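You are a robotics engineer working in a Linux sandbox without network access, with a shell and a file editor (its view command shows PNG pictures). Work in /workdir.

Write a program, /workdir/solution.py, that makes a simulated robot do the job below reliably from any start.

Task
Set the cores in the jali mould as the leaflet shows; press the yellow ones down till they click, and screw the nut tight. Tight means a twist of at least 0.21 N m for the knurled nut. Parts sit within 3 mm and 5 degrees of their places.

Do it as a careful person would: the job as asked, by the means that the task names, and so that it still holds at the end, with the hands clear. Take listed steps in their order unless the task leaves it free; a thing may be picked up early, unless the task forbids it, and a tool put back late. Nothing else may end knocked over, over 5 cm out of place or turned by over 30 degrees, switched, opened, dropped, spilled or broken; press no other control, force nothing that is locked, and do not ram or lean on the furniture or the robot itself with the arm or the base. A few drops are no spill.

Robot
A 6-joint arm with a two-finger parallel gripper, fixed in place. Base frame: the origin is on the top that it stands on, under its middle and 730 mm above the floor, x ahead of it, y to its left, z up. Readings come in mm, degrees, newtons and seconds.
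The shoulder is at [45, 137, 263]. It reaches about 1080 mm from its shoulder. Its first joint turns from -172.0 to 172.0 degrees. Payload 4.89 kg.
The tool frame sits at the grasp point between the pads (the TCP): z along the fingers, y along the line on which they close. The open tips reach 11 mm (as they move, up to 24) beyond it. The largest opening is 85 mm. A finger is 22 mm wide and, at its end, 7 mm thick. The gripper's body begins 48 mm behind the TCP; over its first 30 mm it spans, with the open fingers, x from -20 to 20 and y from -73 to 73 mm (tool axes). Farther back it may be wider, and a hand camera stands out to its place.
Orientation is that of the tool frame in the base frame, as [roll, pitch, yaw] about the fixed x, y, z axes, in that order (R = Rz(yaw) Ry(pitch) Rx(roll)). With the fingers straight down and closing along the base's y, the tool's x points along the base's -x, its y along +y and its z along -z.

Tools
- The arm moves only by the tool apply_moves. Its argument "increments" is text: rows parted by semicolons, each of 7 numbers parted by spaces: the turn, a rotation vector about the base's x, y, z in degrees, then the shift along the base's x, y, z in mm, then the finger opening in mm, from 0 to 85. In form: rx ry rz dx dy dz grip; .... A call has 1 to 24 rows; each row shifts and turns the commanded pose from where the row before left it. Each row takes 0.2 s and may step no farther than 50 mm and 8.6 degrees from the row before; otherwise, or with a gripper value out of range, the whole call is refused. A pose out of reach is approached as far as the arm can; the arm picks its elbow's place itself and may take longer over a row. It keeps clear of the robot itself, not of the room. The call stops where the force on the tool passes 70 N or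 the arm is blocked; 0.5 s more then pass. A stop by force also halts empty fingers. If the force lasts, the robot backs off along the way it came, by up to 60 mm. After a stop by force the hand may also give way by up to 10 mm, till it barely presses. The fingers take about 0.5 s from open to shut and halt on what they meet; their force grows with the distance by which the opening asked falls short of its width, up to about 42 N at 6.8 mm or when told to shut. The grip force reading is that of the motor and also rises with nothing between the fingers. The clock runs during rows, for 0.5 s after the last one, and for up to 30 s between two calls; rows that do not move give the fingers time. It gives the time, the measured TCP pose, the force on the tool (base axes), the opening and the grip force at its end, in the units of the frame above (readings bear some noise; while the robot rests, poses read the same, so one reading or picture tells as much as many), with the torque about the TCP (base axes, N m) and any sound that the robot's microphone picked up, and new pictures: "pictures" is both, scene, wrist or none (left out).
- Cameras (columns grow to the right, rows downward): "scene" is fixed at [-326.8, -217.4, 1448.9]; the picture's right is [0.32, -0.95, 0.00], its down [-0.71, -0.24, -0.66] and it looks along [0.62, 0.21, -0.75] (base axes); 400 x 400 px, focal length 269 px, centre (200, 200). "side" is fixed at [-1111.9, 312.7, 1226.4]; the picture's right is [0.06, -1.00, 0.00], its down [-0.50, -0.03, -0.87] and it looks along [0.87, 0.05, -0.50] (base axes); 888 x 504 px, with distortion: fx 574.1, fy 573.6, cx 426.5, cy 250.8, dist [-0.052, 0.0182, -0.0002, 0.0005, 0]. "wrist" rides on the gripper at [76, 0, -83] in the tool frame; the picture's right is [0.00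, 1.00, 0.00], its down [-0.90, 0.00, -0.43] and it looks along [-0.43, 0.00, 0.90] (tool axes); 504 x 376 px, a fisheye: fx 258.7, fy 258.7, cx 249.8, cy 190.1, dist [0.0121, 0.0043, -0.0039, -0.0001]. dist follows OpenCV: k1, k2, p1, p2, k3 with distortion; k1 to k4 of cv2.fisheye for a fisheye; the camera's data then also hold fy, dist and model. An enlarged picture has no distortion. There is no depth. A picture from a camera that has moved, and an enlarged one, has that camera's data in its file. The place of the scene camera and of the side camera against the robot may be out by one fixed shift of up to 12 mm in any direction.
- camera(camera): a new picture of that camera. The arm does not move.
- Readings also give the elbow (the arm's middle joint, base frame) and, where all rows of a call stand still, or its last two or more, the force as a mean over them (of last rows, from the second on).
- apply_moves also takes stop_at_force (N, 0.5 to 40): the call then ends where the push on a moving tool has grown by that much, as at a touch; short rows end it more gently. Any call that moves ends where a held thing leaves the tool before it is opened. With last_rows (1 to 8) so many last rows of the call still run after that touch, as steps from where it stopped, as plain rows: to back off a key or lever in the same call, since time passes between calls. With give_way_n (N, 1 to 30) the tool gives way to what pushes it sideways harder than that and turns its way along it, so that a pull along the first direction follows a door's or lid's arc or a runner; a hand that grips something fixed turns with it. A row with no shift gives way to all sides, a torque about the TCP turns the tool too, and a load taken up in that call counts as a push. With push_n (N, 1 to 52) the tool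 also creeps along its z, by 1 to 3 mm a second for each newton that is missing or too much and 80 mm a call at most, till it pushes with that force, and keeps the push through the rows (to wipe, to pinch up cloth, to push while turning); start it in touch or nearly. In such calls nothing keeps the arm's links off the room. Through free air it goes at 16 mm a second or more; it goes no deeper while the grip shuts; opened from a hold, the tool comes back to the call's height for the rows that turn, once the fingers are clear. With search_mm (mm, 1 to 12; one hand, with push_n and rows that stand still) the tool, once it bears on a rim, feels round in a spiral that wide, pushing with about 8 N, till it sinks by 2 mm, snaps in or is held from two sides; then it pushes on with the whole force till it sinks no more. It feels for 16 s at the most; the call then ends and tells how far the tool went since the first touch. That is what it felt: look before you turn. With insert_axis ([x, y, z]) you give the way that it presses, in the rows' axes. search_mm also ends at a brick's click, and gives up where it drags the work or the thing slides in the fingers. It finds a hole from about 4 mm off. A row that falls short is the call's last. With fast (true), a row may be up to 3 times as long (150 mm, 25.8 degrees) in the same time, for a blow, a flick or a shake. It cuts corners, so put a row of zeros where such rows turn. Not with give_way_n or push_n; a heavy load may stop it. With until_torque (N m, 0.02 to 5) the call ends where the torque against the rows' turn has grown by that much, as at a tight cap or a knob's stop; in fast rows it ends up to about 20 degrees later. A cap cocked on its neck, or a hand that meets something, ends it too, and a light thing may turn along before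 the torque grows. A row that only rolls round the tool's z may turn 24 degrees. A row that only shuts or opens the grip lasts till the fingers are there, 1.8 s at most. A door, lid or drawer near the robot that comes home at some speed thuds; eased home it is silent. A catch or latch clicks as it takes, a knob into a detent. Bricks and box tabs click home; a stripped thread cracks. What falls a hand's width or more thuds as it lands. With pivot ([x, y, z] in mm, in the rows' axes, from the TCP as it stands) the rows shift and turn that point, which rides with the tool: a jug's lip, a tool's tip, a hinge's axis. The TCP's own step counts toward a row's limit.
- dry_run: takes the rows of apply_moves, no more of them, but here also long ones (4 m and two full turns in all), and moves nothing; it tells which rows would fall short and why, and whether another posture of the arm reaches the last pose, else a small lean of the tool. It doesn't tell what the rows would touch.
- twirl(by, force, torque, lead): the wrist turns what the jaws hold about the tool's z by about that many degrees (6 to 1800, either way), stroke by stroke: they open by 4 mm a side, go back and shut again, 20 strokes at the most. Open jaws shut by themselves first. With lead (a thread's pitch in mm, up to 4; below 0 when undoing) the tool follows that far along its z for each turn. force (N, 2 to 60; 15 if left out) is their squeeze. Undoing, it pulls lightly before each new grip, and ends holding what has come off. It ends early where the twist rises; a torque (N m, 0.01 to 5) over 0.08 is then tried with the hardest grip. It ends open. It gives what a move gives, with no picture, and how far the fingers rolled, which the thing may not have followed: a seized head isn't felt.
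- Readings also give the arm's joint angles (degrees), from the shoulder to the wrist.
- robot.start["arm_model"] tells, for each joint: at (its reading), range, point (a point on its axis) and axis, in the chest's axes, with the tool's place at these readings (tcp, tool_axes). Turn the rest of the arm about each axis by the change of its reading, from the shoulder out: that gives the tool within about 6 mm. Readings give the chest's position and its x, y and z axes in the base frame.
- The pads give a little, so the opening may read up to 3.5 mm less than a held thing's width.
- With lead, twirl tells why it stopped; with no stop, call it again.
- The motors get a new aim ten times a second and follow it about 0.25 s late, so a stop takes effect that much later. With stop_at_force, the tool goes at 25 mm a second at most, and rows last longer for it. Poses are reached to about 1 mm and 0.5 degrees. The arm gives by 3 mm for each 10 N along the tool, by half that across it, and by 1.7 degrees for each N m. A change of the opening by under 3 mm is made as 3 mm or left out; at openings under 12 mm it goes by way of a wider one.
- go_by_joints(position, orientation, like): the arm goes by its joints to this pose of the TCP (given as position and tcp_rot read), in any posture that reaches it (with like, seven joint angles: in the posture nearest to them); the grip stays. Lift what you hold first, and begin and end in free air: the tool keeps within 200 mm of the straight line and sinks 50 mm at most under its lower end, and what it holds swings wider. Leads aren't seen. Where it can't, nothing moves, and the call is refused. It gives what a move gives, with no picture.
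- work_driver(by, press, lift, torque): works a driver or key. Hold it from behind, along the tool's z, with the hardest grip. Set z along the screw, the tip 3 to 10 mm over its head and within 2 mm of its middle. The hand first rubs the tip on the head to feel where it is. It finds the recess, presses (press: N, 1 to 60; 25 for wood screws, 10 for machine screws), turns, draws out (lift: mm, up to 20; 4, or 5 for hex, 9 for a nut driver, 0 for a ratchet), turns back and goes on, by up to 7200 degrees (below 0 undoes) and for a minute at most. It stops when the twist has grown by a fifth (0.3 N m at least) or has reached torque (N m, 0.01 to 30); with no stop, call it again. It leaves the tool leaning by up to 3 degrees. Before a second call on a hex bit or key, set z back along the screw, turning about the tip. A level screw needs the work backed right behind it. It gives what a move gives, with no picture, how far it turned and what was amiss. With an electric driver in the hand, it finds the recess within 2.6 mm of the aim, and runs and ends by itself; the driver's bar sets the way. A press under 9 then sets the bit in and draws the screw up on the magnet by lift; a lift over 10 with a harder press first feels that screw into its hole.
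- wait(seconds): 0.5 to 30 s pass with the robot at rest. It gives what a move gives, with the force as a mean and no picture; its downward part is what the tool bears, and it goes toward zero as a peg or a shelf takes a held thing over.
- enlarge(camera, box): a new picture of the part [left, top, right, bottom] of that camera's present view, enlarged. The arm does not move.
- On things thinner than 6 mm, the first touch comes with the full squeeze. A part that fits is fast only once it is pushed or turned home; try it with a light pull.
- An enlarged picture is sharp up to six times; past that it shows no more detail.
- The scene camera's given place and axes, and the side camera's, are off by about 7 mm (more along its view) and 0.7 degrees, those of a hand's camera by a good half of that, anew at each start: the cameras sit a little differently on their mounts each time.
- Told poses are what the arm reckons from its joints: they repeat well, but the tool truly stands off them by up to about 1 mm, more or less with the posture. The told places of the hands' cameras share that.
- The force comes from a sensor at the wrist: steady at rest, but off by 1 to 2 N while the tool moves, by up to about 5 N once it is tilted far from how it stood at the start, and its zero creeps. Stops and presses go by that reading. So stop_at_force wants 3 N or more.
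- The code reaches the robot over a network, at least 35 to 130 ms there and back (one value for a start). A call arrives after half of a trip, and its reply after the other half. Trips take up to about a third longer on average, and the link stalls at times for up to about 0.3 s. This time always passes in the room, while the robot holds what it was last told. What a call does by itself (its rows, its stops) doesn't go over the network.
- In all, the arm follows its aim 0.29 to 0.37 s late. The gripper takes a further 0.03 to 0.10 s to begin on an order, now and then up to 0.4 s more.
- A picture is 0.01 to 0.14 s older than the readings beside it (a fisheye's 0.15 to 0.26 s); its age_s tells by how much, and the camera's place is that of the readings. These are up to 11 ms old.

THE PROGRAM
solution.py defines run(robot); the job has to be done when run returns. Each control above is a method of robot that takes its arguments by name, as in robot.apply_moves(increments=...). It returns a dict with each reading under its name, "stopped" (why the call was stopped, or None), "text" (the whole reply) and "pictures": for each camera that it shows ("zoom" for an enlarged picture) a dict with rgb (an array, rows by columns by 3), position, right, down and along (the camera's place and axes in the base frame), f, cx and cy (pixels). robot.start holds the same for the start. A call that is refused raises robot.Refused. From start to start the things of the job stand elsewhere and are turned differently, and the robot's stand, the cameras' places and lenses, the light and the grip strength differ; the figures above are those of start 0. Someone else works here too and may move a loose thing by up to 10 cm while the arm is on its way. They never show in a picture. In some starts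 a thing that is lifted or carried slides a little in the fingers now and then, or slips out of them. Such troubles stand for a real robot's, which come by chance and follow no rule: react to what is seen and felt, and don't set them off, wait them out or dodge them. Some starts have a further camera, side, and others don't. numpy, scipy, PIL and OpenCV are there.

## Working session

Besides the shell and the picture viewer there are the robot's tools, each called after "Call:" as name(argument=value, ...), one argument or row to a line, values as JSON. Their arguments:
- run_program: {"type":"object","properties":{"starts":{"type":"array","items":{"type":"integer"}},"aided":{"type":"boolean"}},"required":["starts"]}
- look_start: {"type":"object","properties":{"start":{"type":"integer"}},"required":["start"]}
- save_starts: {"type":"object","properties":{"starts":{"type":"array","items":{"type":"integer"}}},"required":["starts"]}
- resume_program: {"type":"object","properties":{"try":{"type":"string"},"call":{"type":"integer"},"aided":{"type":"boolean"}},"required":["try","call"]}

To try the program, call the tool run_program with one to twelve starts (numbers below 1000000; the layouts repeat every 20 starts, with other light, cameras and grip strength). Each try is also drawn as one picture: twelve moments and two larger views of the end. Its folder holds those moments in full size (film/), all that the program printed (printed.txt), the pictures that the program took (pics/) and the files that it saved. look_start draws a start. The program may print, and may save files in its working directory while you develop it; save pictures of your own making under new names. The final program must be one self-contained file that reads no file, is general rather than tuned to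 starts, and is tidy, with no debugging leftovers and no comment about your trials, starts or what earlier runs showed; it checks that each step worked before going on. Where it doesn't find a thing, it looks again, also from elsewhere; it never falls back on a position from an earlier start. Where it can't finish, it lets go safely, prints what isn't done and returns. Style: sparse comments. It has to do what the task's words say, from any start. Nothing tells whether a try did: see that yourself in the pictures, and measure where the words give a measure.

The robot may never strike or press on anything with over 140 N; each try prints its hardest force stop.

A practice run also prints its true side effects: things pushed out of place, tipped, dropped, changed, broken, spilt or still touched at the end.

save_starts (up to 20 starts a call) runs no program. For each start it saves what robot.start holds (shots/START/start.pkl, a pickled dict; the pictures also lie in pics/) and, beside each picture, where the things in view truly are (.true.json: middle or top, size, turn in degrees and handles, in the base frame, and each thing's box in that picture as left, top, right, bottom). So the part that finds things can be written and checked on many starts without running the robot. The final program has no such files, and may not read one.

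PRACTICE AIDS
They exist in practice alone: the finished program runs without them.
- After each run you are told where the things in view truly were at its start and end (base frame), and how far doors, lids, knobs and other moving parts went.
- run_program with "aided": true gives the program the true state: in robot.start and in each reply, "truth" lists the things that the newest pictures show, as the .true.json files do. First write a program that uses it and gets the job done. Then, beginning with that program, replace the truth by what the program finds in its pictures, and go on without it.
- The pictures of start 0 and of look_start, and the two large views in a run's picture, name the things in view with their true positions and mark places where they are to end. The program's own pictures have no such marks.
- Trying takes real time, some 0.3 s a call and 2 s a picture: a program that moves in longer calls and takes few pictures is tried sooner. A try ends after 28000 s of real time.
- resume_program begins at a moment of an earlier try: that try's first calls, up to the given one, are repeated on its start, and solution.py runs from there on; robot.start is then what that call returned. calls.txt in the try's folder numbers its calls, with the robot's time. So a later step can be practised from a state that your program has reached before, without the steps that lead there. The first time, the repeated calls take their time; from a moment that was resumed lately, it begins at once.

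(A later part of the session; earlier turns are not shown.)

View /workdir/m.png

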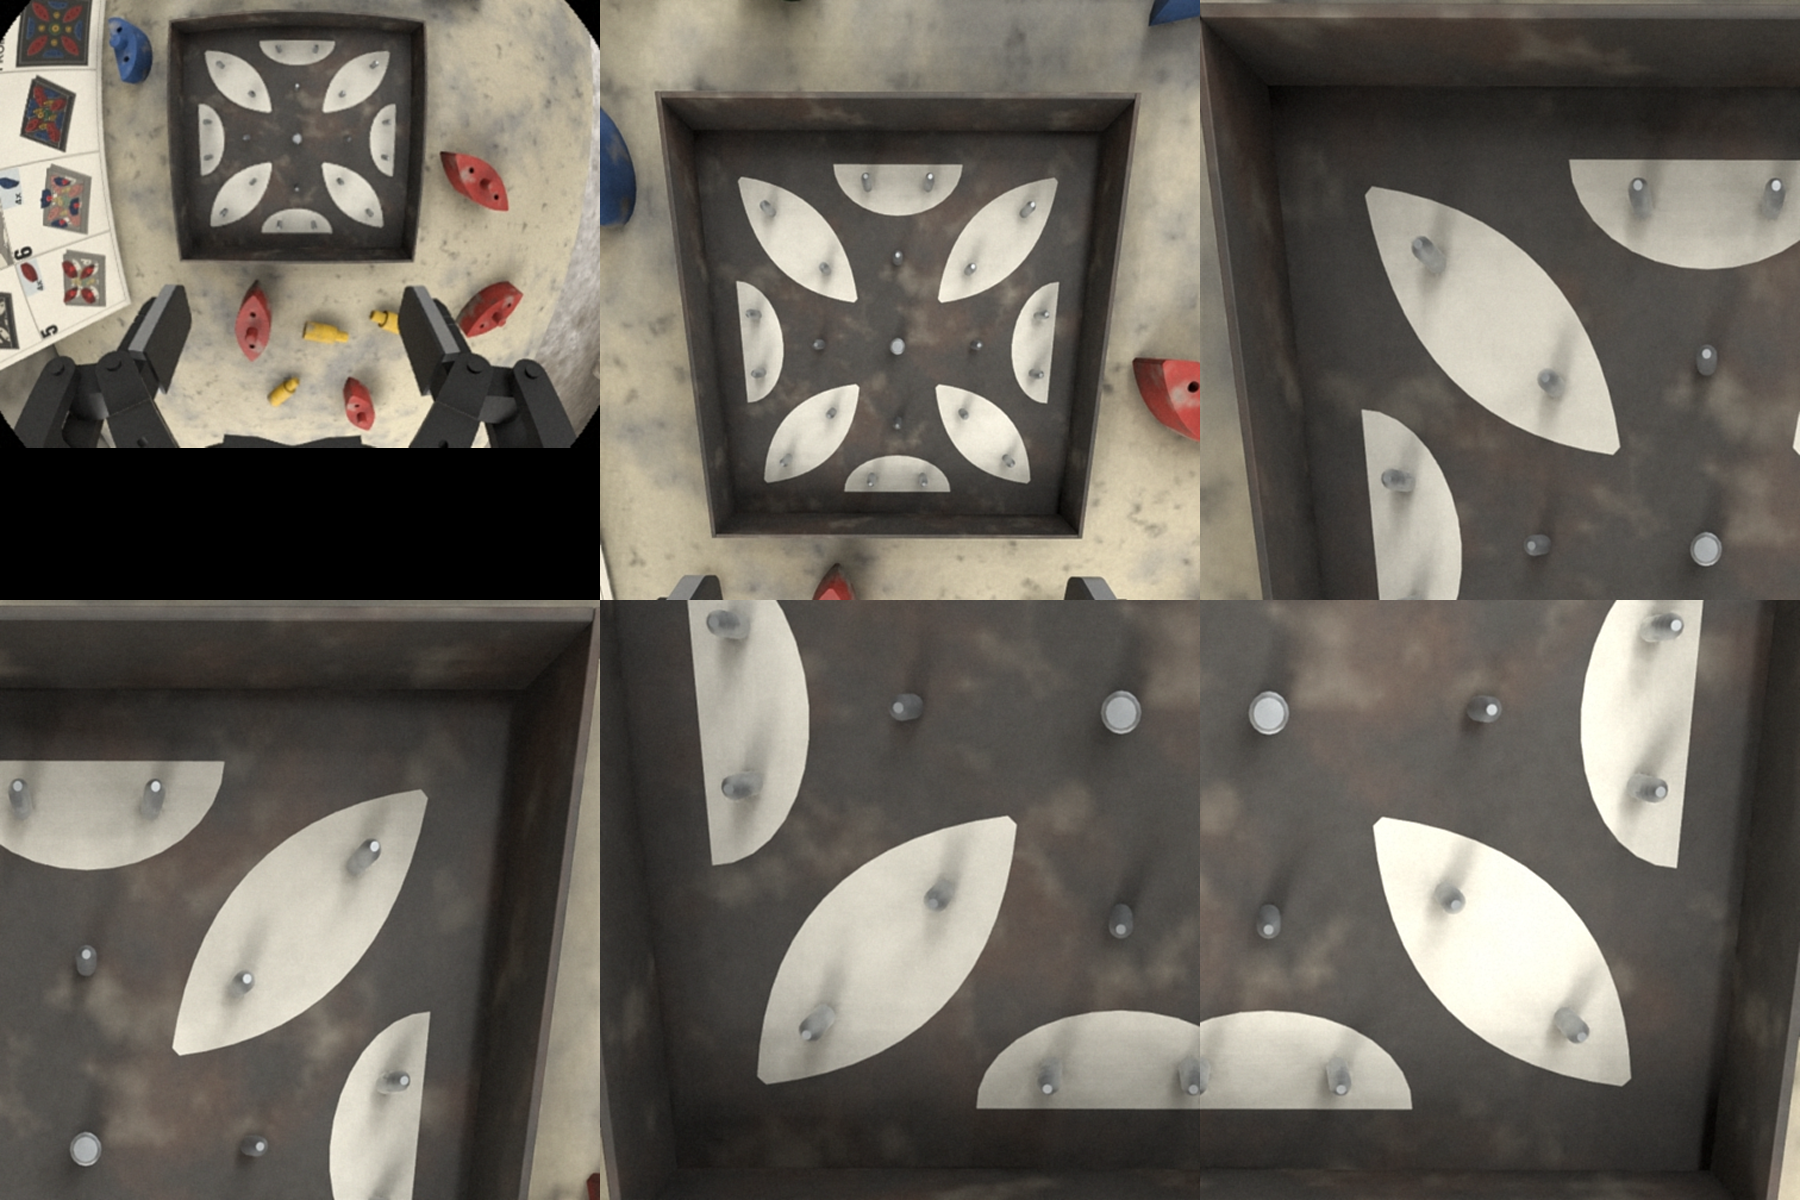

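View /workdir/m2.png

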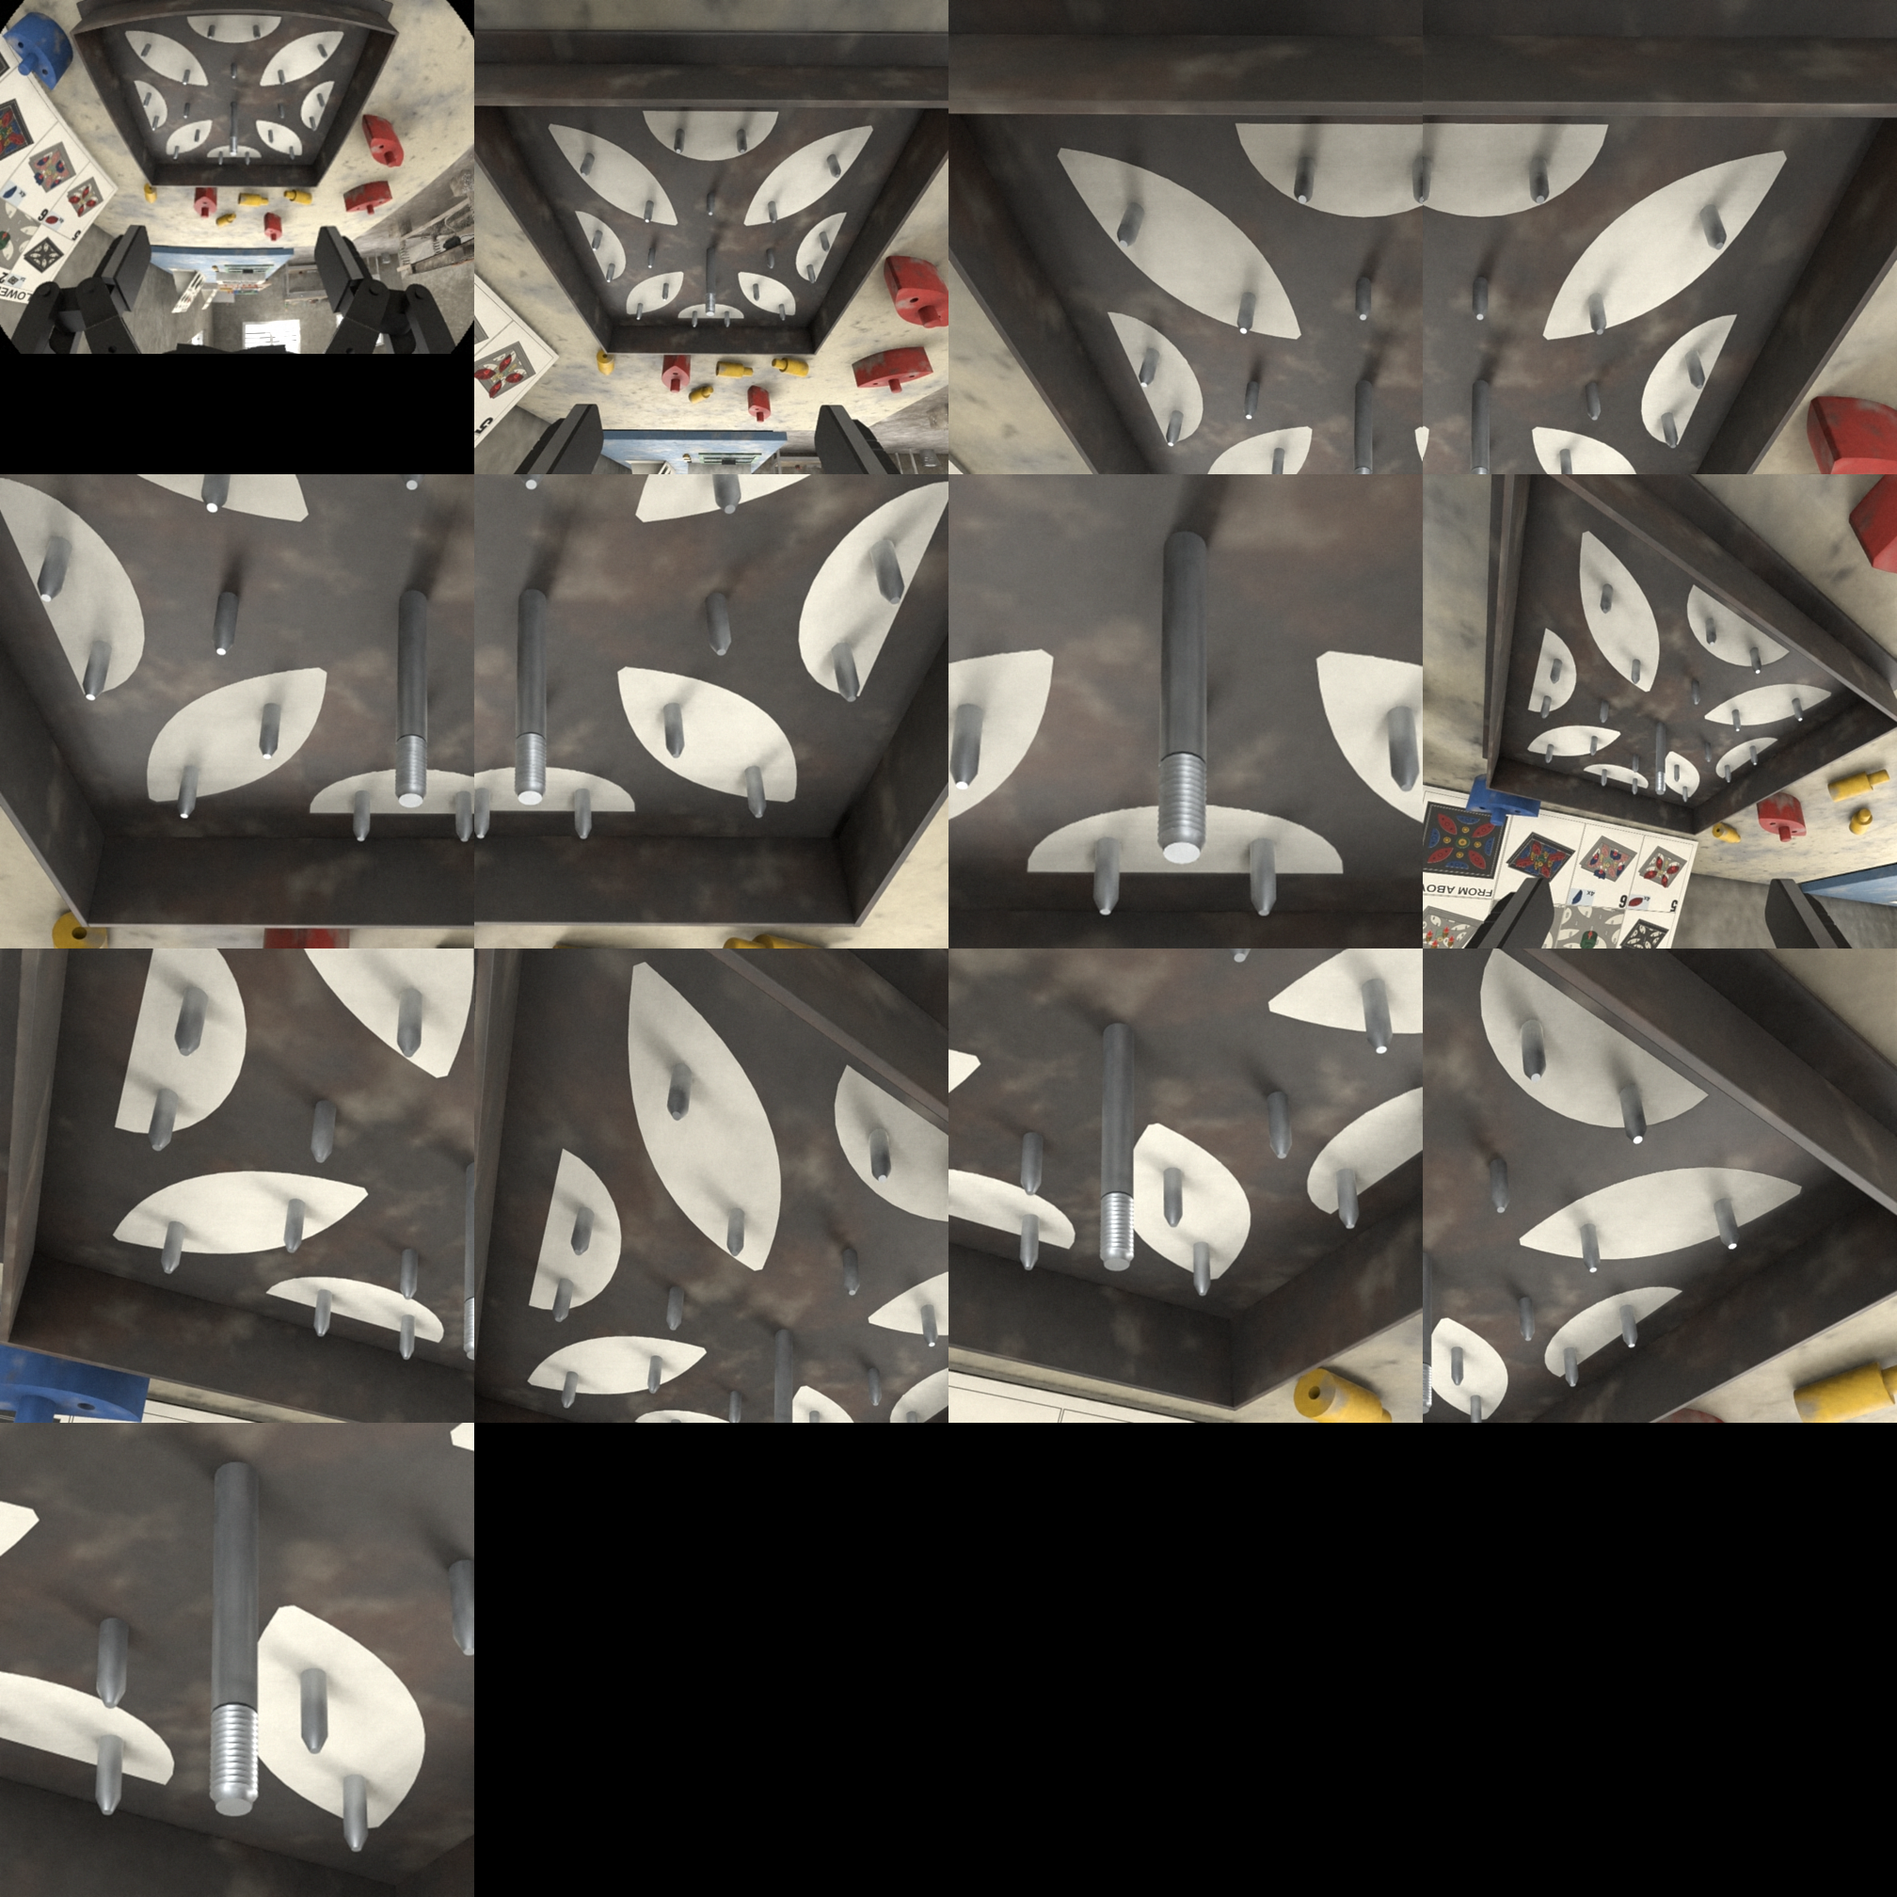

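View /workdir/m3.png

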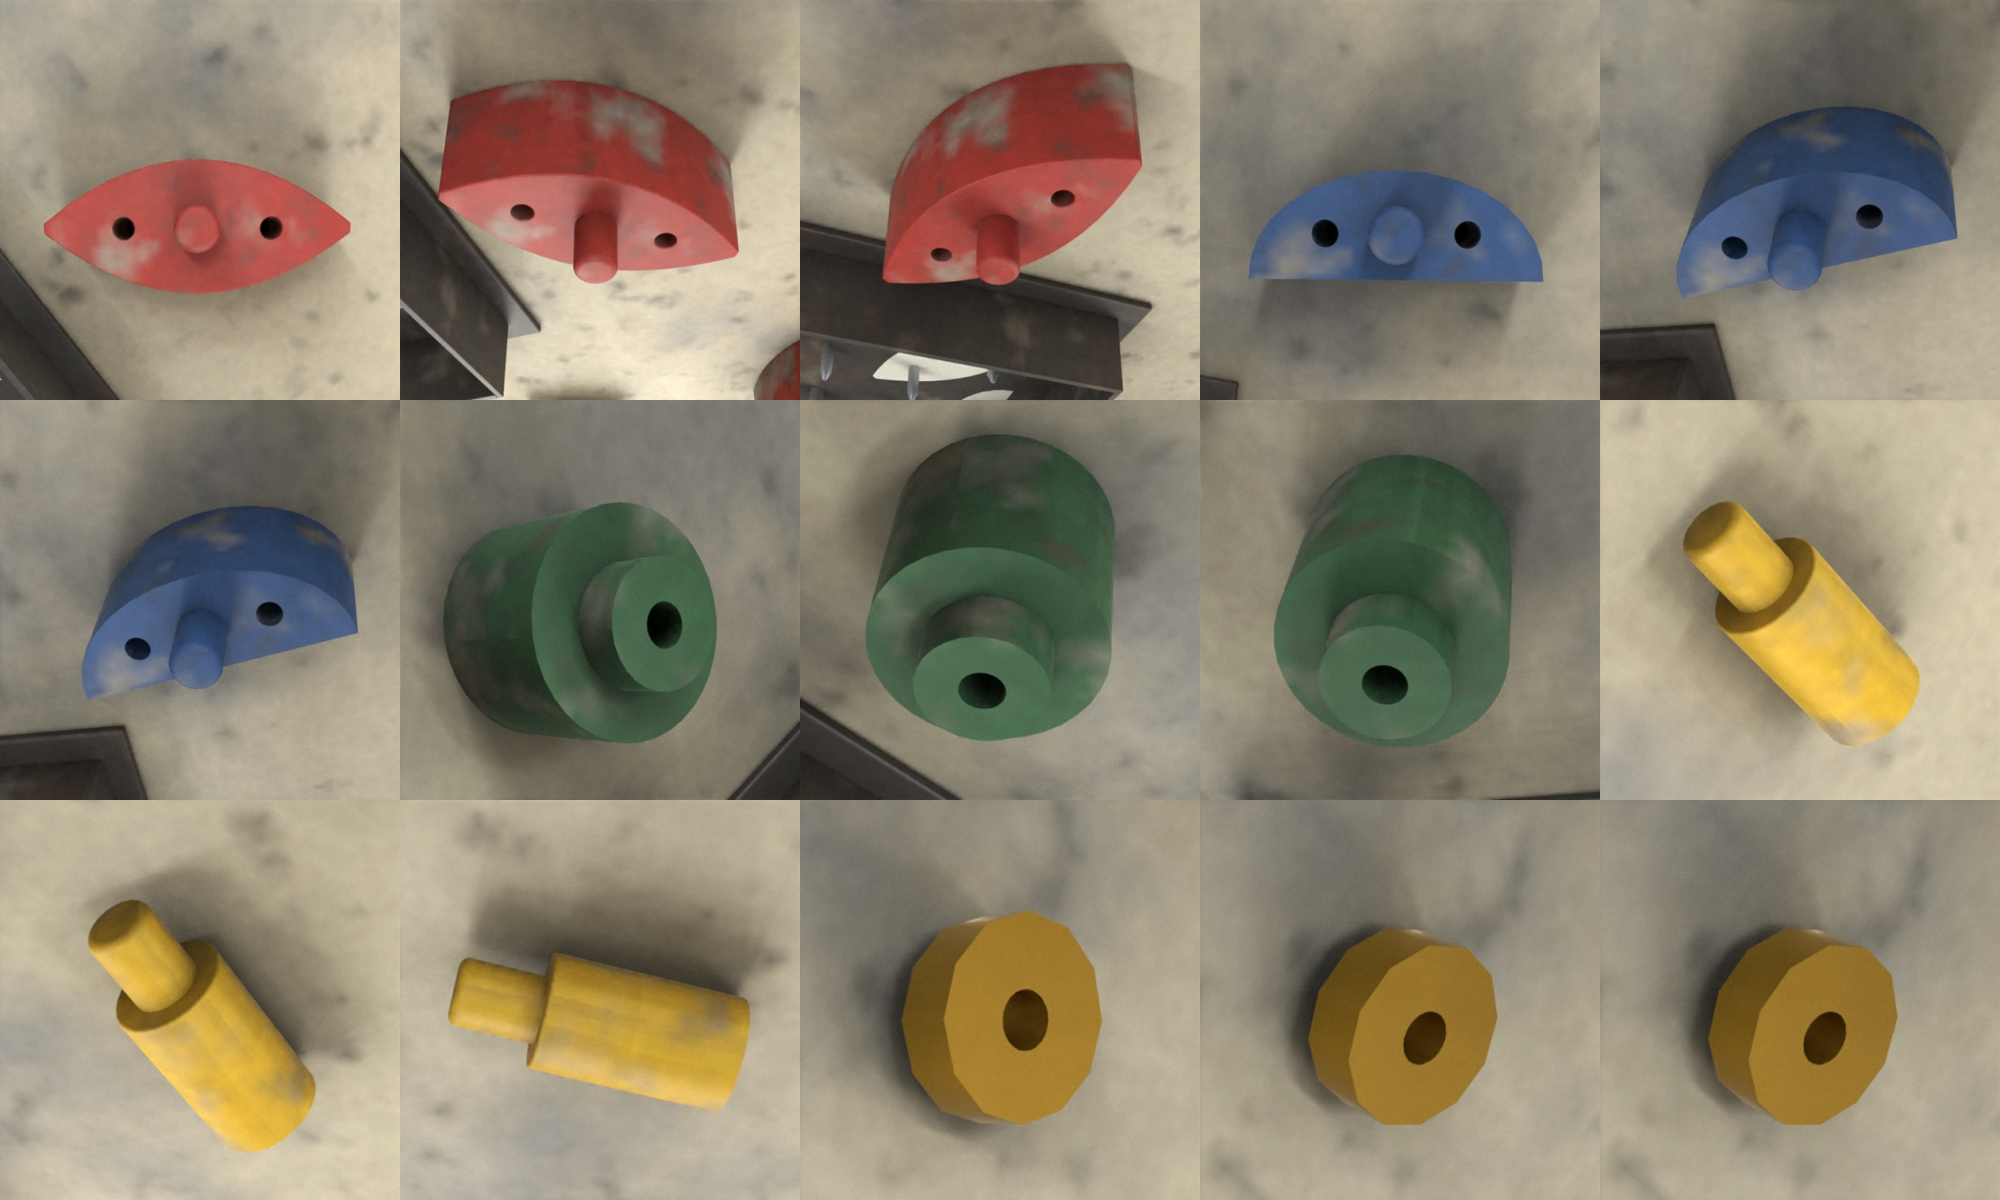

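```bash
cd /workdir; cat > an1.py <<'EOF'
import pickle, numpy as np, cv2
from scipy.spatial.transform import Rotation as Rot
np.set_printoptions(precision=3, suppress=True, linewidth=150)
for s in range(20):
    d=pickle.load(open(f'shots/{s}/start.pkl','rb')); w=d['pictures']['wrist']
    R=Rot.from_euler('xyz',d['tcp_rot'],degrees=True).as_matrix()
    am=d['arm_model']
    print(s, R.T@(w['position']-d['position']), R.T@w['along'], R.T@w['right'], w['f'],w['cx'],w['cy'],w['dist'], np.array(am['tcp'])+d['chest position']-d['position'], am['point'][0])
L=pickle.load(open('runs/004_start1/log.pkl','rb'))
for tag,r,w in L[::2]:
    R=Rot.from_euler('xyz',r['tcp_rot'],degrees=True).as_matrix()
    print(tag, R.T@(w['position']-r['position']), R.T@w['along'], R.T@w['right'])
print(L[0][1].keys())
def proj(w,P):
    C=np.array([w['right'],w['down'],w['along']]); v=(P-w['position'])@C.T
    return v[...,:2]/v[...,2:]*w['f']+[w['cx']-.5,w['cy']-.5]
ims=[]
for k in (1,7):
    w=L[k][2]
    g=np.arange(-150,150,0.3); X,Y=np.meshgrid(g,-g)
    P=np.dstack([X+550,Y-340,0*X+4]); uv=proj(w,P).astype(np.float32)
    im=cv2.remap(w['rgb'],uv[...,0],uv[...,1],cv2.INTER_CUBIC)
    for t in range(-150,150,10):
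        c=(255,0,0) if t%50==0 else (0,90,90)
        i=int(round((t+150)/0.3)); im[i,::3]=c; im[::3,i]=c
    ims.append(im)
cv2.imwrite('m.png',np.hstack(ims)[:,:,::-1])
EOF
python3 an1.py
```

```text
0 [ 77.   -0.2 -83.9] [-0.431  0.001  0.902] [ 0.001  1.    -0.001] 258.7 249.8 190.1 [ 0.012  0.004 -0.004 -0.   ] [0.1 0.  0.3] [60.0, 0.0, 0.0]
1 [ 76.802  -1.066 -84.9  ] [-0.43  -0.001  0.903] [-0.001  1.     0.001] 258.7 249.8 190.1 [ 0.012  0.004 -0.004 -0.   ] [ 0.1 -0.1 -0.2] [60.0, 0.0, 0.0]
2 [ 76.5   1.  -84.5] [-0.43  -0.001  0.903] [-0.001  1.     0.   ] 258.7 249.8 190.1 [ 0.012  0.004 -0.004 -0.   ] [-0.3 -0.3 -0.2] [60.0, 0.0, 0.0]
3 [ 77.6  -0.8 -84.9] [-0.43   0.     0.903] [-0.002  1.    -0.001] 258.7 249.8 190.1 [ 0.012  0.004 -0.004 -0.   ] [-0.2  0.3 -0.1] [60.0, 0.0, 0.0]
4 [ 77.6   0.3 -84.8] [-0.43  -0.001  0.903] [-0.     1.     0.001] 258.7 249.8 190.1 [ 0.012  0.004 -0.004 -0.   ] [0.1 0.2 0.2] [60.0, 0.0, 0.0]
5 [ 76.151  -0.133 -85.133] [-0.431 -0.001  0.902] [-0.001  1.     0.   ] 258.7 249.8 190.1 [ 0.012  0.004 -0.004 -0.   ] [0.  0.1 0.2] [60.0, 0.0, 0.0]
6 [ 76.45    0.915 -84.765] [-0.43   0.001  0.903] [ 0.002  1.    -0.001] 258.7 249.8 190.1 [ 0.012  0.004 -0.004 -0.   ] [0.  0.3 0. ] [60.0, 0.0, 0.0]
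7 [ 76.7   0.8 -84.7] [-0.429 -0.     0.903] [-0.  1. -0.] 258.7 249.8 190.1 [ 0.012  0.004 -0.004 -0.   ] [-0.1  0.   0. ] [60.0, 0.0, 0.0]
8 [ 77.999   0.372 -84.9  ] [-0.43  -0.001  0.903] [0.    1.    0.001] 258.7 249.8 190.1 [ 0.012  0.004 -0.004 -0.   ] [0.  0.1 0.4] [60.0, 0.0, 0.0]
9 [ 77.1  -1.2 -85. ] [-0.431 -0.     0.902] [0.001 1.    0.001] 258.7 249.8 190.1 [ 0.012  0.004 -0.004 -0.   ] [-0.1  0.3  0. ] [60.0, 0.0, 0.0]
10 [ 76.8  -0.9 -84.8] [-0.43  -0.002  0.902] [-0.     1.     0.002] 258.7 249.8 190.1 [ 0.012  0.004 -0.004 -0.   ] [-0.1  0.   0.2] [60.0, 0.0, 0.0]
11 [ 76.702   1.014 -84.798] [-0.429 -0.     0.903] [0.001 1.    0.001] 258.7 249.8 190.1 [ 0.012  0.004 -0.004 -0.   ] [-0.1  0.1  0.1] [60.0, 0.0, 0.0]
12 [ 76.1     0.448 -84.799] [-0.429 -0.     0.903] [0.001 1.    0.001] 258.7 249.8 190.1 [ 0.012  0.004 -0.004 -0.   ] [0.1 0.1 0. ] [60.0, 0.0, 0.0]
13 [ 76.6   0.7 -85. ] [-0.43  -0.     0.903] [0.001 1.    0.001] 258.7 249.8 190.1 [ 0.012  0.004 -0.004 -0.   ] [0.1 0.2 0. ] [60.0, 0.0, 0.0]
14 [ 76.5  -0.6 -84.7] [-0.431  0.001  0.902] [-0.001  1.    -0.001] 258.7 249.8 190.1 [ 0.012  0.004 -0.004 -0.   ] [0.  0.2 0.3] [60.0, 0.0, 0.0]
15 [ 77.599   0.388 -84.601] [-0.43   0.001  0.903] [ 0.     1.    -0.001] 258.7 249.8 190.1 [ 0.012  0.004 -0.004 -0.   ] [0.  0.1 0. ] [60.0, 0.0, 0.0]
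16 [ 77.2   0.9 -84.9] [-0.431 -0.001  0.903] [0.002 1.    0.002] 258.7 249.8 190.1 [ 0.012  0.004 -0.004 -0.   ] [ 0.2  0.1 -0.2] [60.0, 0.0, 0.0]
17 [ 77.5   0.1 -84.8] [-0.432 -0.     0.902] [-0.  1.  0.] 258.7 249.8 190.1 [ 0.012  0.004 -0.004 -0.   ] [ 0.   0.  -0.2] [60.0, 0.0, 0.0]
18 [ 75.943   1.132 -82.668] [-0.432 -0.001  0.902] [-0.     1.     0.001] 258.7 249.8 190.1 [ 0.012  0.004 -0.004 -0.   ] [-0.1  0.2  0. ] [60.0, 0.0, 0.0]
19 [ 77.748   0.148 -84.664] [-0.431  0.     0.903] [0. 1. 0.] 258.7 249.8 190.1 [ 0.012  0.004 -0.004 -0.   ] [ 0.   0.1 -0.1] [60.0, 0.0, 0.0]
m0 [ 76.866  -1.06  -84.927] [-0.43  -0.     0.903] [-0.  1.  0.]
m0 [ 76.866  -1.06  -84.927] [-0.43  -0.     0.903] [-0.  1.  0.]
m0 [ 76.866  -1.06  -84.927] [-0.43  -0.     0.903] [-0.  1.  0.]
m1 [ 75.801  -0.107 -84.988] [-0.431  0.     0.903] [-0.  1. -0.]
m1 [ 75.815  -0.108 -85.087] [-0.431  0.     0.903] [-0.  1. -0.]
m1 [ 75.815  -0.108 -85.087] [-0.431  0.     0.903] [-0.  1. -0.]
m2 [ 76.676  -0.848 -84.811] [-0.43  -0.001  0.903] [0.    1.    0.001]
m2 [ 76.676  -0.848 -84.811] [-0.43  -0.001  0.903] [0.    1.    0.001]
m2 [ 76.676  -0.848 -84.811] [-0.43  -0.001  0.903] [0.    1.    0.001]
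m2 [ 76.676  -0.848 -84.811] [-0.43  -0.001  0.903] [0.    1.    0.001]
m3 [ 76.212  -0.574 -84.44 ] [-0.431  0.     0.902] [0.001 1.    0.   ]
m3 [ 76.212  -0.574 -84.44 ] [-0.431  0.     0.902] [0.001 1.    0.   ]
m3 [ 76.212  -0.574 -84.44 ] [-0.431  0.     0.902] [0.001 1.    0.   ]
petal0 [ 76.563  -0.75  -84.682] [-0.43  -0.001  0.903] [0.    1.    0.001]
petal1 [ 76.278  -1.074 -84.501] [-0.431 -0.001  0.903] [0.    1.    0.001]
petal2 [ 75.938  -0.249 -84.084] [-0.43  -0.     0.903] [0.001 1.    0.001]
fan0 [ 76.956  -0.644 -84.827] [-0.43  -0.001  0.903] [-0.  1.  0.]
fan1 [ 76.764  -0.962 -84.727] [-0.43   0.     0.903] [ 0.  1. -0.]
fan2 [ 76.862  -1.157 -84.749] [-0.43   0.     0.903] [ 0.  1. -0.]
green0 [ 76.11   -0.418 -85.447] [-0.43  -0.001  0.903] [-0.001  1.     0.001]
green1 [ 77.302  -0.636 -84.914] [-0.43  -0.001  0.903] [-0.001  1.     0.   ]
green2 [ 76.731  -1.139 -84.85 ] [-0.43  -0.001  0.903] [0.001 1.    0.001]
yel0 [ 77.476  -0.536 -85.295] [-0.428 -0.     0.904] [-0.  1.  0.]
yel1 [ 77.525  -0.846 -84.928] [-0.43   0.001  0.903] [ 0.001  1.    -0.001]
yel2 [ 76.78   -1.084 -84.573] [-0.43   0.     0.903] [ 0.001  1.    -0.   ]
nut0 [ 75.903  -0.251 -85.103] [-0.43  -0.002  0.903] [0.    1.    0.002]
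nut1 [ 76.118  -0.232 -85.361] [-0.43  -0.001  0.903] [-0.001  1.     0.001]
nut2 [ 76.118  -0.232 -85.361] [-0.43  -0.001  0.903] [-0.001  1.     0.001]
dict_keys(['stopped', 'text', 't', 'position', 'tcp_rot', 'wrist_force', 'mean force', 'torque', 'grip_width', 'finger_force', 'joint angles', 'elbow', 'chest position', 'chest axes', 'pictures'])
```

View /workdir/m.png

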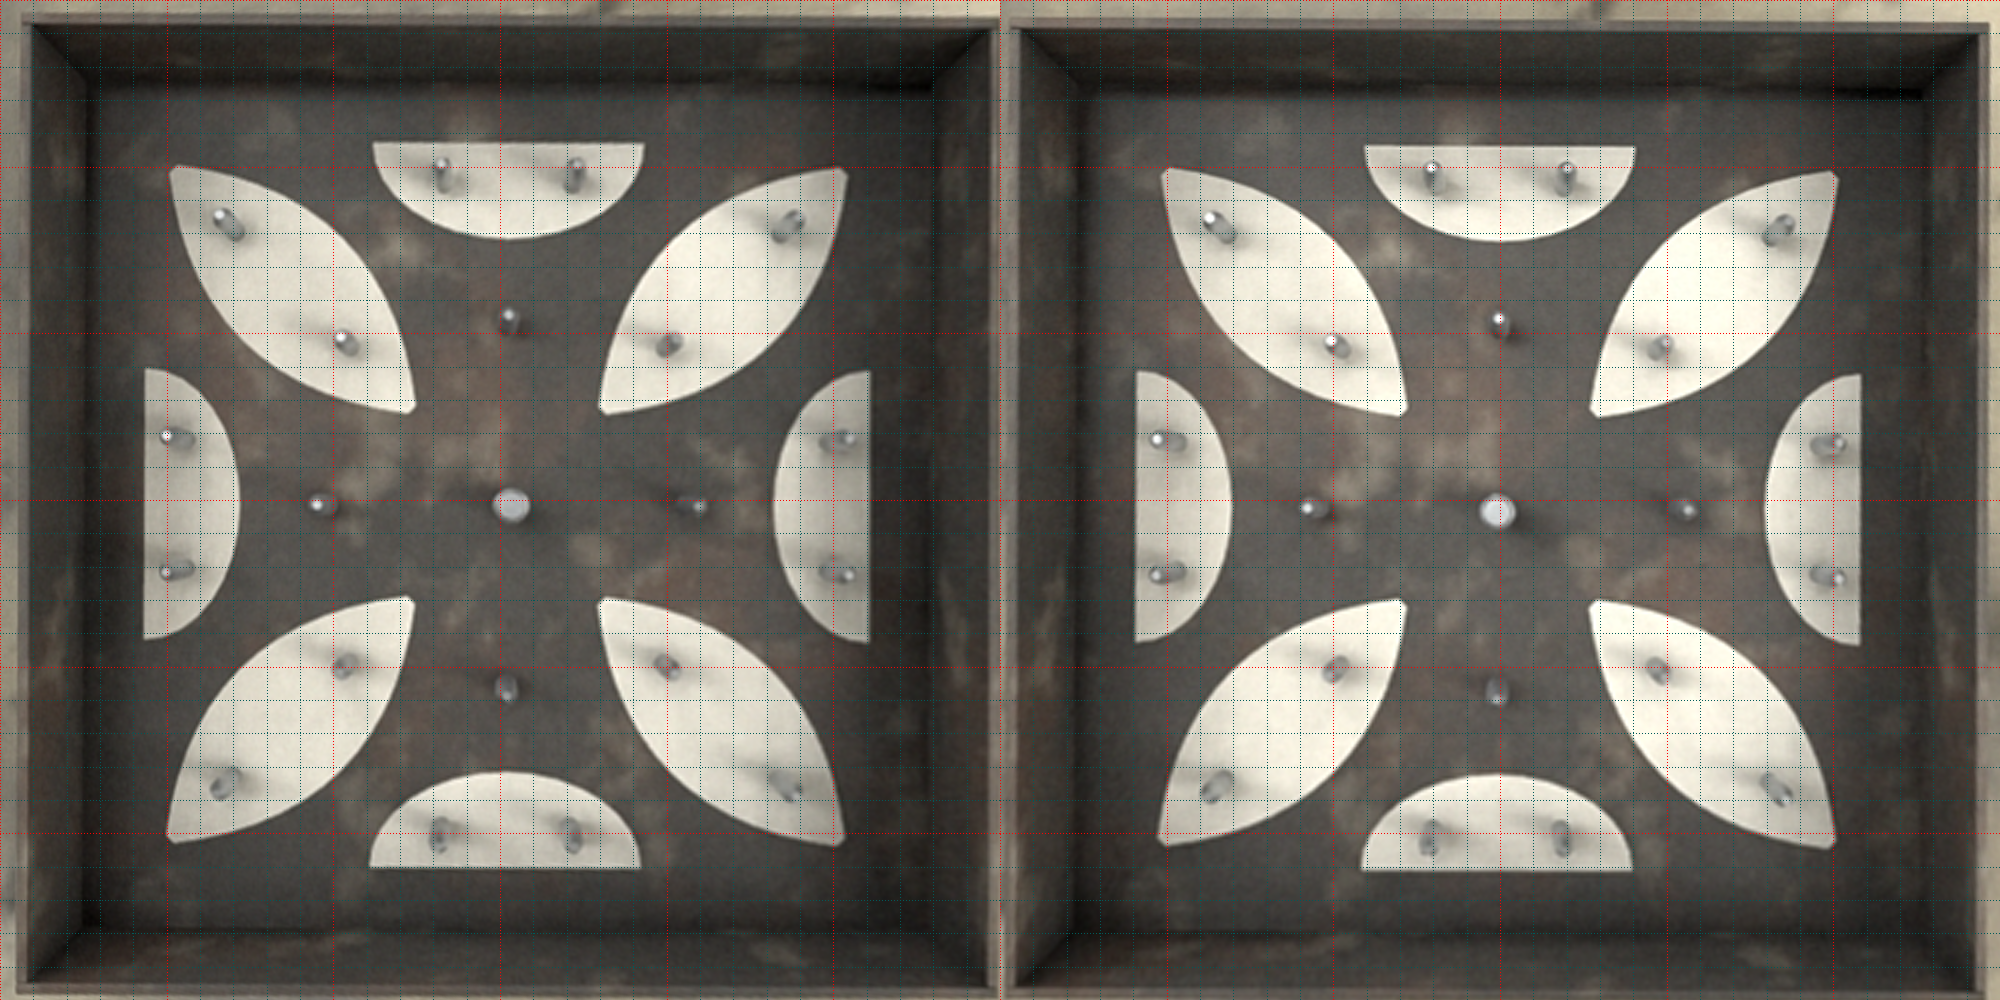

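```bash
cd /workdir; cat > an2.py <<'EOF'
import pickle, numpy as np, cv2
from scipy.spatial.transform import Rotation as Rot
from scipy.optimize import least_squares
from scipy.ndimage import map_coordinates, gaussian_filter
np.set_printoptions(precision=3, suppress=True, linewidth=150)
L=pickle.load(open('runs/004_start1/log.pkl','rb'))
def rays(w,uv):
    return np.c_[(uv-[w['cx']-.5,w['cy']-.5])/w['f'],np.ones(len(uv))]
def contour_pts(w):
    g=w['rgb'].astype(np.float32).mean(2); gs=gaussian_filter(g,0.8)
    m=(gs>125).astype(np.uint8)
    cs,_=cv2.findContours(m,cv2.RETR_EXTERNAL,cv2.CHAIN_APPROX_NONE)
    gy,gx=np.gradient(gs); out=[]
    for c in cs:
        c=c[::2,0].astype(float)
        if len(c)<30: continue
        c=c[(c>6).all(1)&(c<497).all(1)]
        n=np.c_[map_coordinates(gx,c.T[::-1],order=1),map_coordinates(gy,c.T[::-1],order=1)]
        s=np.linalg.norm(n,axis=1); c,n=c[s>12],n[s>12]/s[s>12,None]
        t=np.arange(-3,3.01,.25); q=c[:,None]+n[:,None]*t[:,None]
        v=map_coordinates(g,[q[...,1],q[...,0]],order=1)
        a=(v-v[:,:1])/(v[:,-1:]-v[:,:1]+1e-6)
        d=3-np.trapezoid(a,t,axis=1)
        out.append(c+n*d[:,None])
    return np.vstack(out)
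V={}
for tag,r,w in L[:26]:
    if 'dist' in w: continue
    V.setdefault(tag,[]).append((rays(w,contour_pts(w)),w,r))
def resid(P,s):
    rp,a,b,tip,rf,fa,fb=s
    ang=np.arctan2(P[:,1],P[:,0]); out=[]
    k=np.round((ang-np.pi/4)/(np.pi/2))*np.pi/2+np.pi/4
    x=np.abs(P[:,0]*np.cos(k)+P[:,1]*np.sin(k)-rp); y=np.abs(-P[:,0]*np.sin(k)+P[:,1]*np.cos(k))
    R=(a*a+b*b)/(2*b); d1=np.maximum(np.hypot(x,y+R-b)-R,x-tip)
    k=np.round(ang/(np.pi/2))*np.pi/2
    y2=rf-(P[:,0]*np.cos(k)+P[:,1]*np.sin(k)); x2=-P[:,0]*np.sin(k)+P[:,1]*np.cos(k)
    e=np.hypot(x2/fa,y2/fb); gr=np.hypot(x2/fa**2,y2/fb**2)/e
    d2=np.maximum((e-1)/gr,-y2)
    return np.where(abs(d1)<abs(d2),d1,d2),(x,y,d1),(x2,y2,d2)
def cam(w): 
    return np.array([w['right'],w['down'],w['along']]).T, w['position']
def pts(tag,x,hx,z=4):
    o=[]
    for ry,w,r in V[tag]:
        C,p=cam(w); p=p+C@hx[:3]; C=C@Rot.from_rotvec(hx[3:],degrees=True).as_matrix()
        d=ry@C.T; P=p+d*((z-p[2])/d[:,2])[:,None]
        o.append((P-[x[0],x[1],0])@Rot.from_euler('z',x[2],degrees=True).as_matrix())
    return np.vstack(o)
s0=np.array([92,52,21,50,108,40,28.])
x0=np.r_[550,-340,0,np.zeros(6),s0]
for cut in (6,2,0.7):
    keep={t:abs(resid(pts(t,x0[:3],x0[3:9]),x0[9:])[0])<cut for t in V}
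    f=lambda x:np.concatenate([resid(pts(t,x[:3],x[3:9])[keep[t]],x[9:])[0] for t in V])
    o=least_squares(f,x0,loss='soft_l1',f_scale=cut/6); x0=o.x; print(x0,np.std(o.fun),len(o.fun))
# free pose per view
tags=list(V)
def f(x): return np.r_[np.concatenate([resid(pts(t,x0[:3],x[7+6*i:13+6*i])[keep[t]],x[:7])[0] for i,t in enumerate(tags)]),(x[0]-92)*100]
o=least_squares(f,np.r_[x0[9:],np.tile(x0[3:9],4)],loss='soft_l1',f_scale=.1); print(o.x[:7],np.std(o.fun)); print(o.x[7:].reshape(4,6))
import matplotlib; matplotlib.use('Agg'); import matplotlib.pyplot as plt
fig,ax=plt.subplots(2,2,figsize=(18,10))
for i,t in enumerate(tags[:2]):
    d,a,b=resid(pts(t,x0[:3],o.x[7+6*i:13+6*i])[keep[t]],o.x[:7]); m=abs(a[2])<abs(b[2])
    ax[0,0].plot(a[0][m],a[1][m],'.',ms=1); ax[0,1].plot(a[0][m],a[2][m],'.',ms=1)
    ax[1,0].plot(b[0][~m],b[1][~m],'.',ms=1); ax[1,1].plot(b[0][~m],b[2][~m],'.',ms=1)
for a in ax.flat:a.grid()
plt.tight_layout();plt.savefig('m.png',dpi=90)
EOF
python3 an2.py
```

```text
[ 550.106 -340.439    0.11    -0.044   -3.937    4.653   -0.078    0.25    -0.266   89.753   50.831   20.709   50.045  106.827   39.871   28.081] 0.957861634710763 16532
[ 550.104 -340.409    0.085    0.04    -3.262    2.349   -0.073    0.234   -0.249   90.445   51.251   20.908   50.419  107.672   40.26    28.326] 0.3124760075788001 15947
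[ 550.107 -340.399    0.102    0.037   -3.165    1.978   -0.076    0.241   -0.262   90.559   51.284   20.943   50.47   107.787   40.314   28.333] 0.2504614171262478 15519
[ 92.     52.079  21.272  51.253 109.513  40.941  28.788] 0.18215276390572543
[[ 0.438 -0.989 -3.123 -0.024  0.219 -0.315]
 [ 0.238 -0.376 -3.103  0.101  0.206 -0.32 ]
 [ 0.206 -1.195 -2.377  0.055  0.191 -0.282]
 [ 0.347 -1.201 -2.26   0.046  0.186 -0.251]]Traceback (most recent call last):
  File "/workdir/an2.py", line 60, in <module>
    import matplotlib; matplotlib.use('Agg'); import matplotlib.pyplot as plt
    ^^^^^^^^^^^^^^^^^
ModuleNotFoundError: No module named 'matplotlib'
```

```bash
cd /workdir; mkdir -p dev; cat > dev/expbase.py <<'EOF'
import numpy as np, cv2, pickle, time
from scipy.spatial.transform import Rotation as Rot
np.set_printoptions(precision=2, suppress=True, linewidth=150)
def Rof(rpy): return Rot.from_euler('xyz', rpy, degrees=True).as_matrix()
def tool(yaw, tilt=0):
    return Rot.from_euler('z', yaw, degrees=True).as_matrix() @ Rot.from_euler('y', -tilt, degrees=True).as_matrix() @ np.diag([-1.,1,-1])
class A:
    def __init__(s, robot): s.robot=robot; s.r=robot.start; s.g=85; s.log=[]
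    def show(s, tag=''):
        r=s.r; print(tag, 't',r['t'], r['position'], r['tcp_rot'], 'F',r['wrist_force'], r.get('mean force'), 'T', r['torque'], 'w',r['grip_width'], r['finger_force'], 'stop', r['stopped'])
    def rows(s, rows, **kw):
        s.r=s.robot.apply_moves(increments=';'.join(' '.join('%.4f'%v for v in r) for r in rows), **kw); return s.r
    def go(s, p, R=None, grip=None, step=45, settle=2, **kw):
        if grip is not None: s.g=grip
        R0=Rof(s.r['tcp_rot']); R=R0 if R is None else R
        rv = Rot.from_matrix(R @ R0.T).as_rotvec(degrees=True); d = np.array(p,float) - s.r['position']
        n = int(max(1, np.ceil(np.linalg.norm(d)/step), np.ceil(np.linalg.norm(rv)/8)))
        rows=[[*(rv/n), *(d/n), s.g]]*n+[[0]*6+[s.g]]*settle
        for i in range(0,len(rows),24):
            s.rows(rows[i:i+24], **kw)
            if s.r['stopped']: break
        return s.r
    def grip(s,g): s.g=g; return s.rows([[0]*6+[g]])
    def zoom(s, cam, tg, sz, tag):
        w=s.robot.start['pictures'][cam]
        if cam=='wrist':
            R=Rof(s.r['tcp_rot']); Ct=np.array([[0,1,0],[-0.9025,0,-0.4308],[-0.4308,0,0.9025]]).T
            v=(R@Ct).T@(np.array(tg)-s.r['position']-R@[76.8,0,-84.8])
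            th = np.arctan2(np.hypot(v[0], v[1]), v[2]); uv = v[:2]/np.hypot(v[0], v[1])*th*w['f'] + [w['cx'], w['cy']]
        else:
            d = np.array(tg) - w['position']; v = np.array([d@w['right'], d@w['down'], d@w['along']])
            uv=v[:2]/v[2]*w['f']+[w['cx'], w['cy']]
        h = sz/2/np.linalg.norm(v)*w['f']; H,W=w['rgb'].shape[:2]
        box = [int(max(0,uv[0]-h)), int(max(0,uv[1]-h)), int(min(W,uv[0]+h)), int(min(H,uv[1]+h))]
        r = s.robot.enlarge(camera=cam, box=box)
        s.log.append((tag, s.r, r['pictures']['zoom'])); return r
    def wide(s, tag):
        r = s.robot.camera(camera='wrist'); s.log.append((tag, s.r, r['pictures']['wrist'])); return r
    def save(s): pickle.dump(s.log, open('log.pkl','wb'))
EOF
cat > dev/e2.py <<'EOF'

def run(robot):
    a=A(robot)
    side=robot.start['pictures']['side']
    p=np.array([300,560,400.])
    v=p-side['position']; v/=np.linalg.norm(v)
    z=np.array([0,0,-1.]); z-=v*(v@z); z/=np.linalg.norm(z)
    for k,(yv,g) in enumerate([(v,85),(np.cross(v,z),85),(None,40),(None,14),(None,0)]):
        if yv is not None: R=np.array([np.cross(yv,z),yv,z]).T
        if k==0:
            if R[1,0]<0: R=R@np.diag([-1,-1,1.])
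        if k==1:
            if R[0,0]>0: R=R@np.diag([-1,-1,1.])
        a.go(p,R,g,settle=3); a.show(k); a.go(p,R); a.show(k)
        a.zoom('side',p-z*70,290,'g%d'%k)
        if k<2: a.zoom('side',p-z*200,600,'G%d'%k)
        a.wide('w%d'%k)
    print(robot.dry_run(increments='0 0 0 0 0 -100 85; 0 0 0 900 0 0 85')['text'])
    r=robot.dry_run(increments='0 0 0 0 0 -100 85; 0 0 0 100 0 0 85'); print(r)
    a.go([500,100,330],tool(0),85); a.show()
    P=np.array([620,-90,60.])
    a.go(P+[0,0,150],tool(0)); a.show()
    for g in (85,60,40,20,0):
        a.go(P-[0,0,25],tool(0),g,settle=3); a.show('above')
        a.go(P-[0,0,25],tool(0)); a.show('above')
        a.go(P-[0,0,60],tool(0),step=1.5,settle=0,stop_at_force=4); a.show('touch'); print(a.r['text'])
        a.rows([[0]*6+[g]]*3); a.show('still')
        a.rows([[0,0,0,0,0,-1,g]]+[[0]*6+[g]]*3); a.show('-1')
        a.rows([[0,0,0,0,0,-1,g]]+[[0]*6+[g]]*3); a.show('-1')
        a.rows([[0,0,0,0,0,-1,g]]+[[0]*6+[g]]*3); a.show('-1')
        a.rows([[0,0,0,0,0,20,g]]+[[0]*6+[g]]*3); a.show('+20')
    for i in range(4):
        a.rows([[0,0,0,0.3,0,0,g]]+[[0]*6+[g]]*2); a.show('+.3x')
    for i in range(4):
        a.rows([[0]*6+[g]]*2); a.show('0')
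    a.save()
EOF
cat dev/expbase.py dev/e2.py > solution.py
```

```text
(no output)
```

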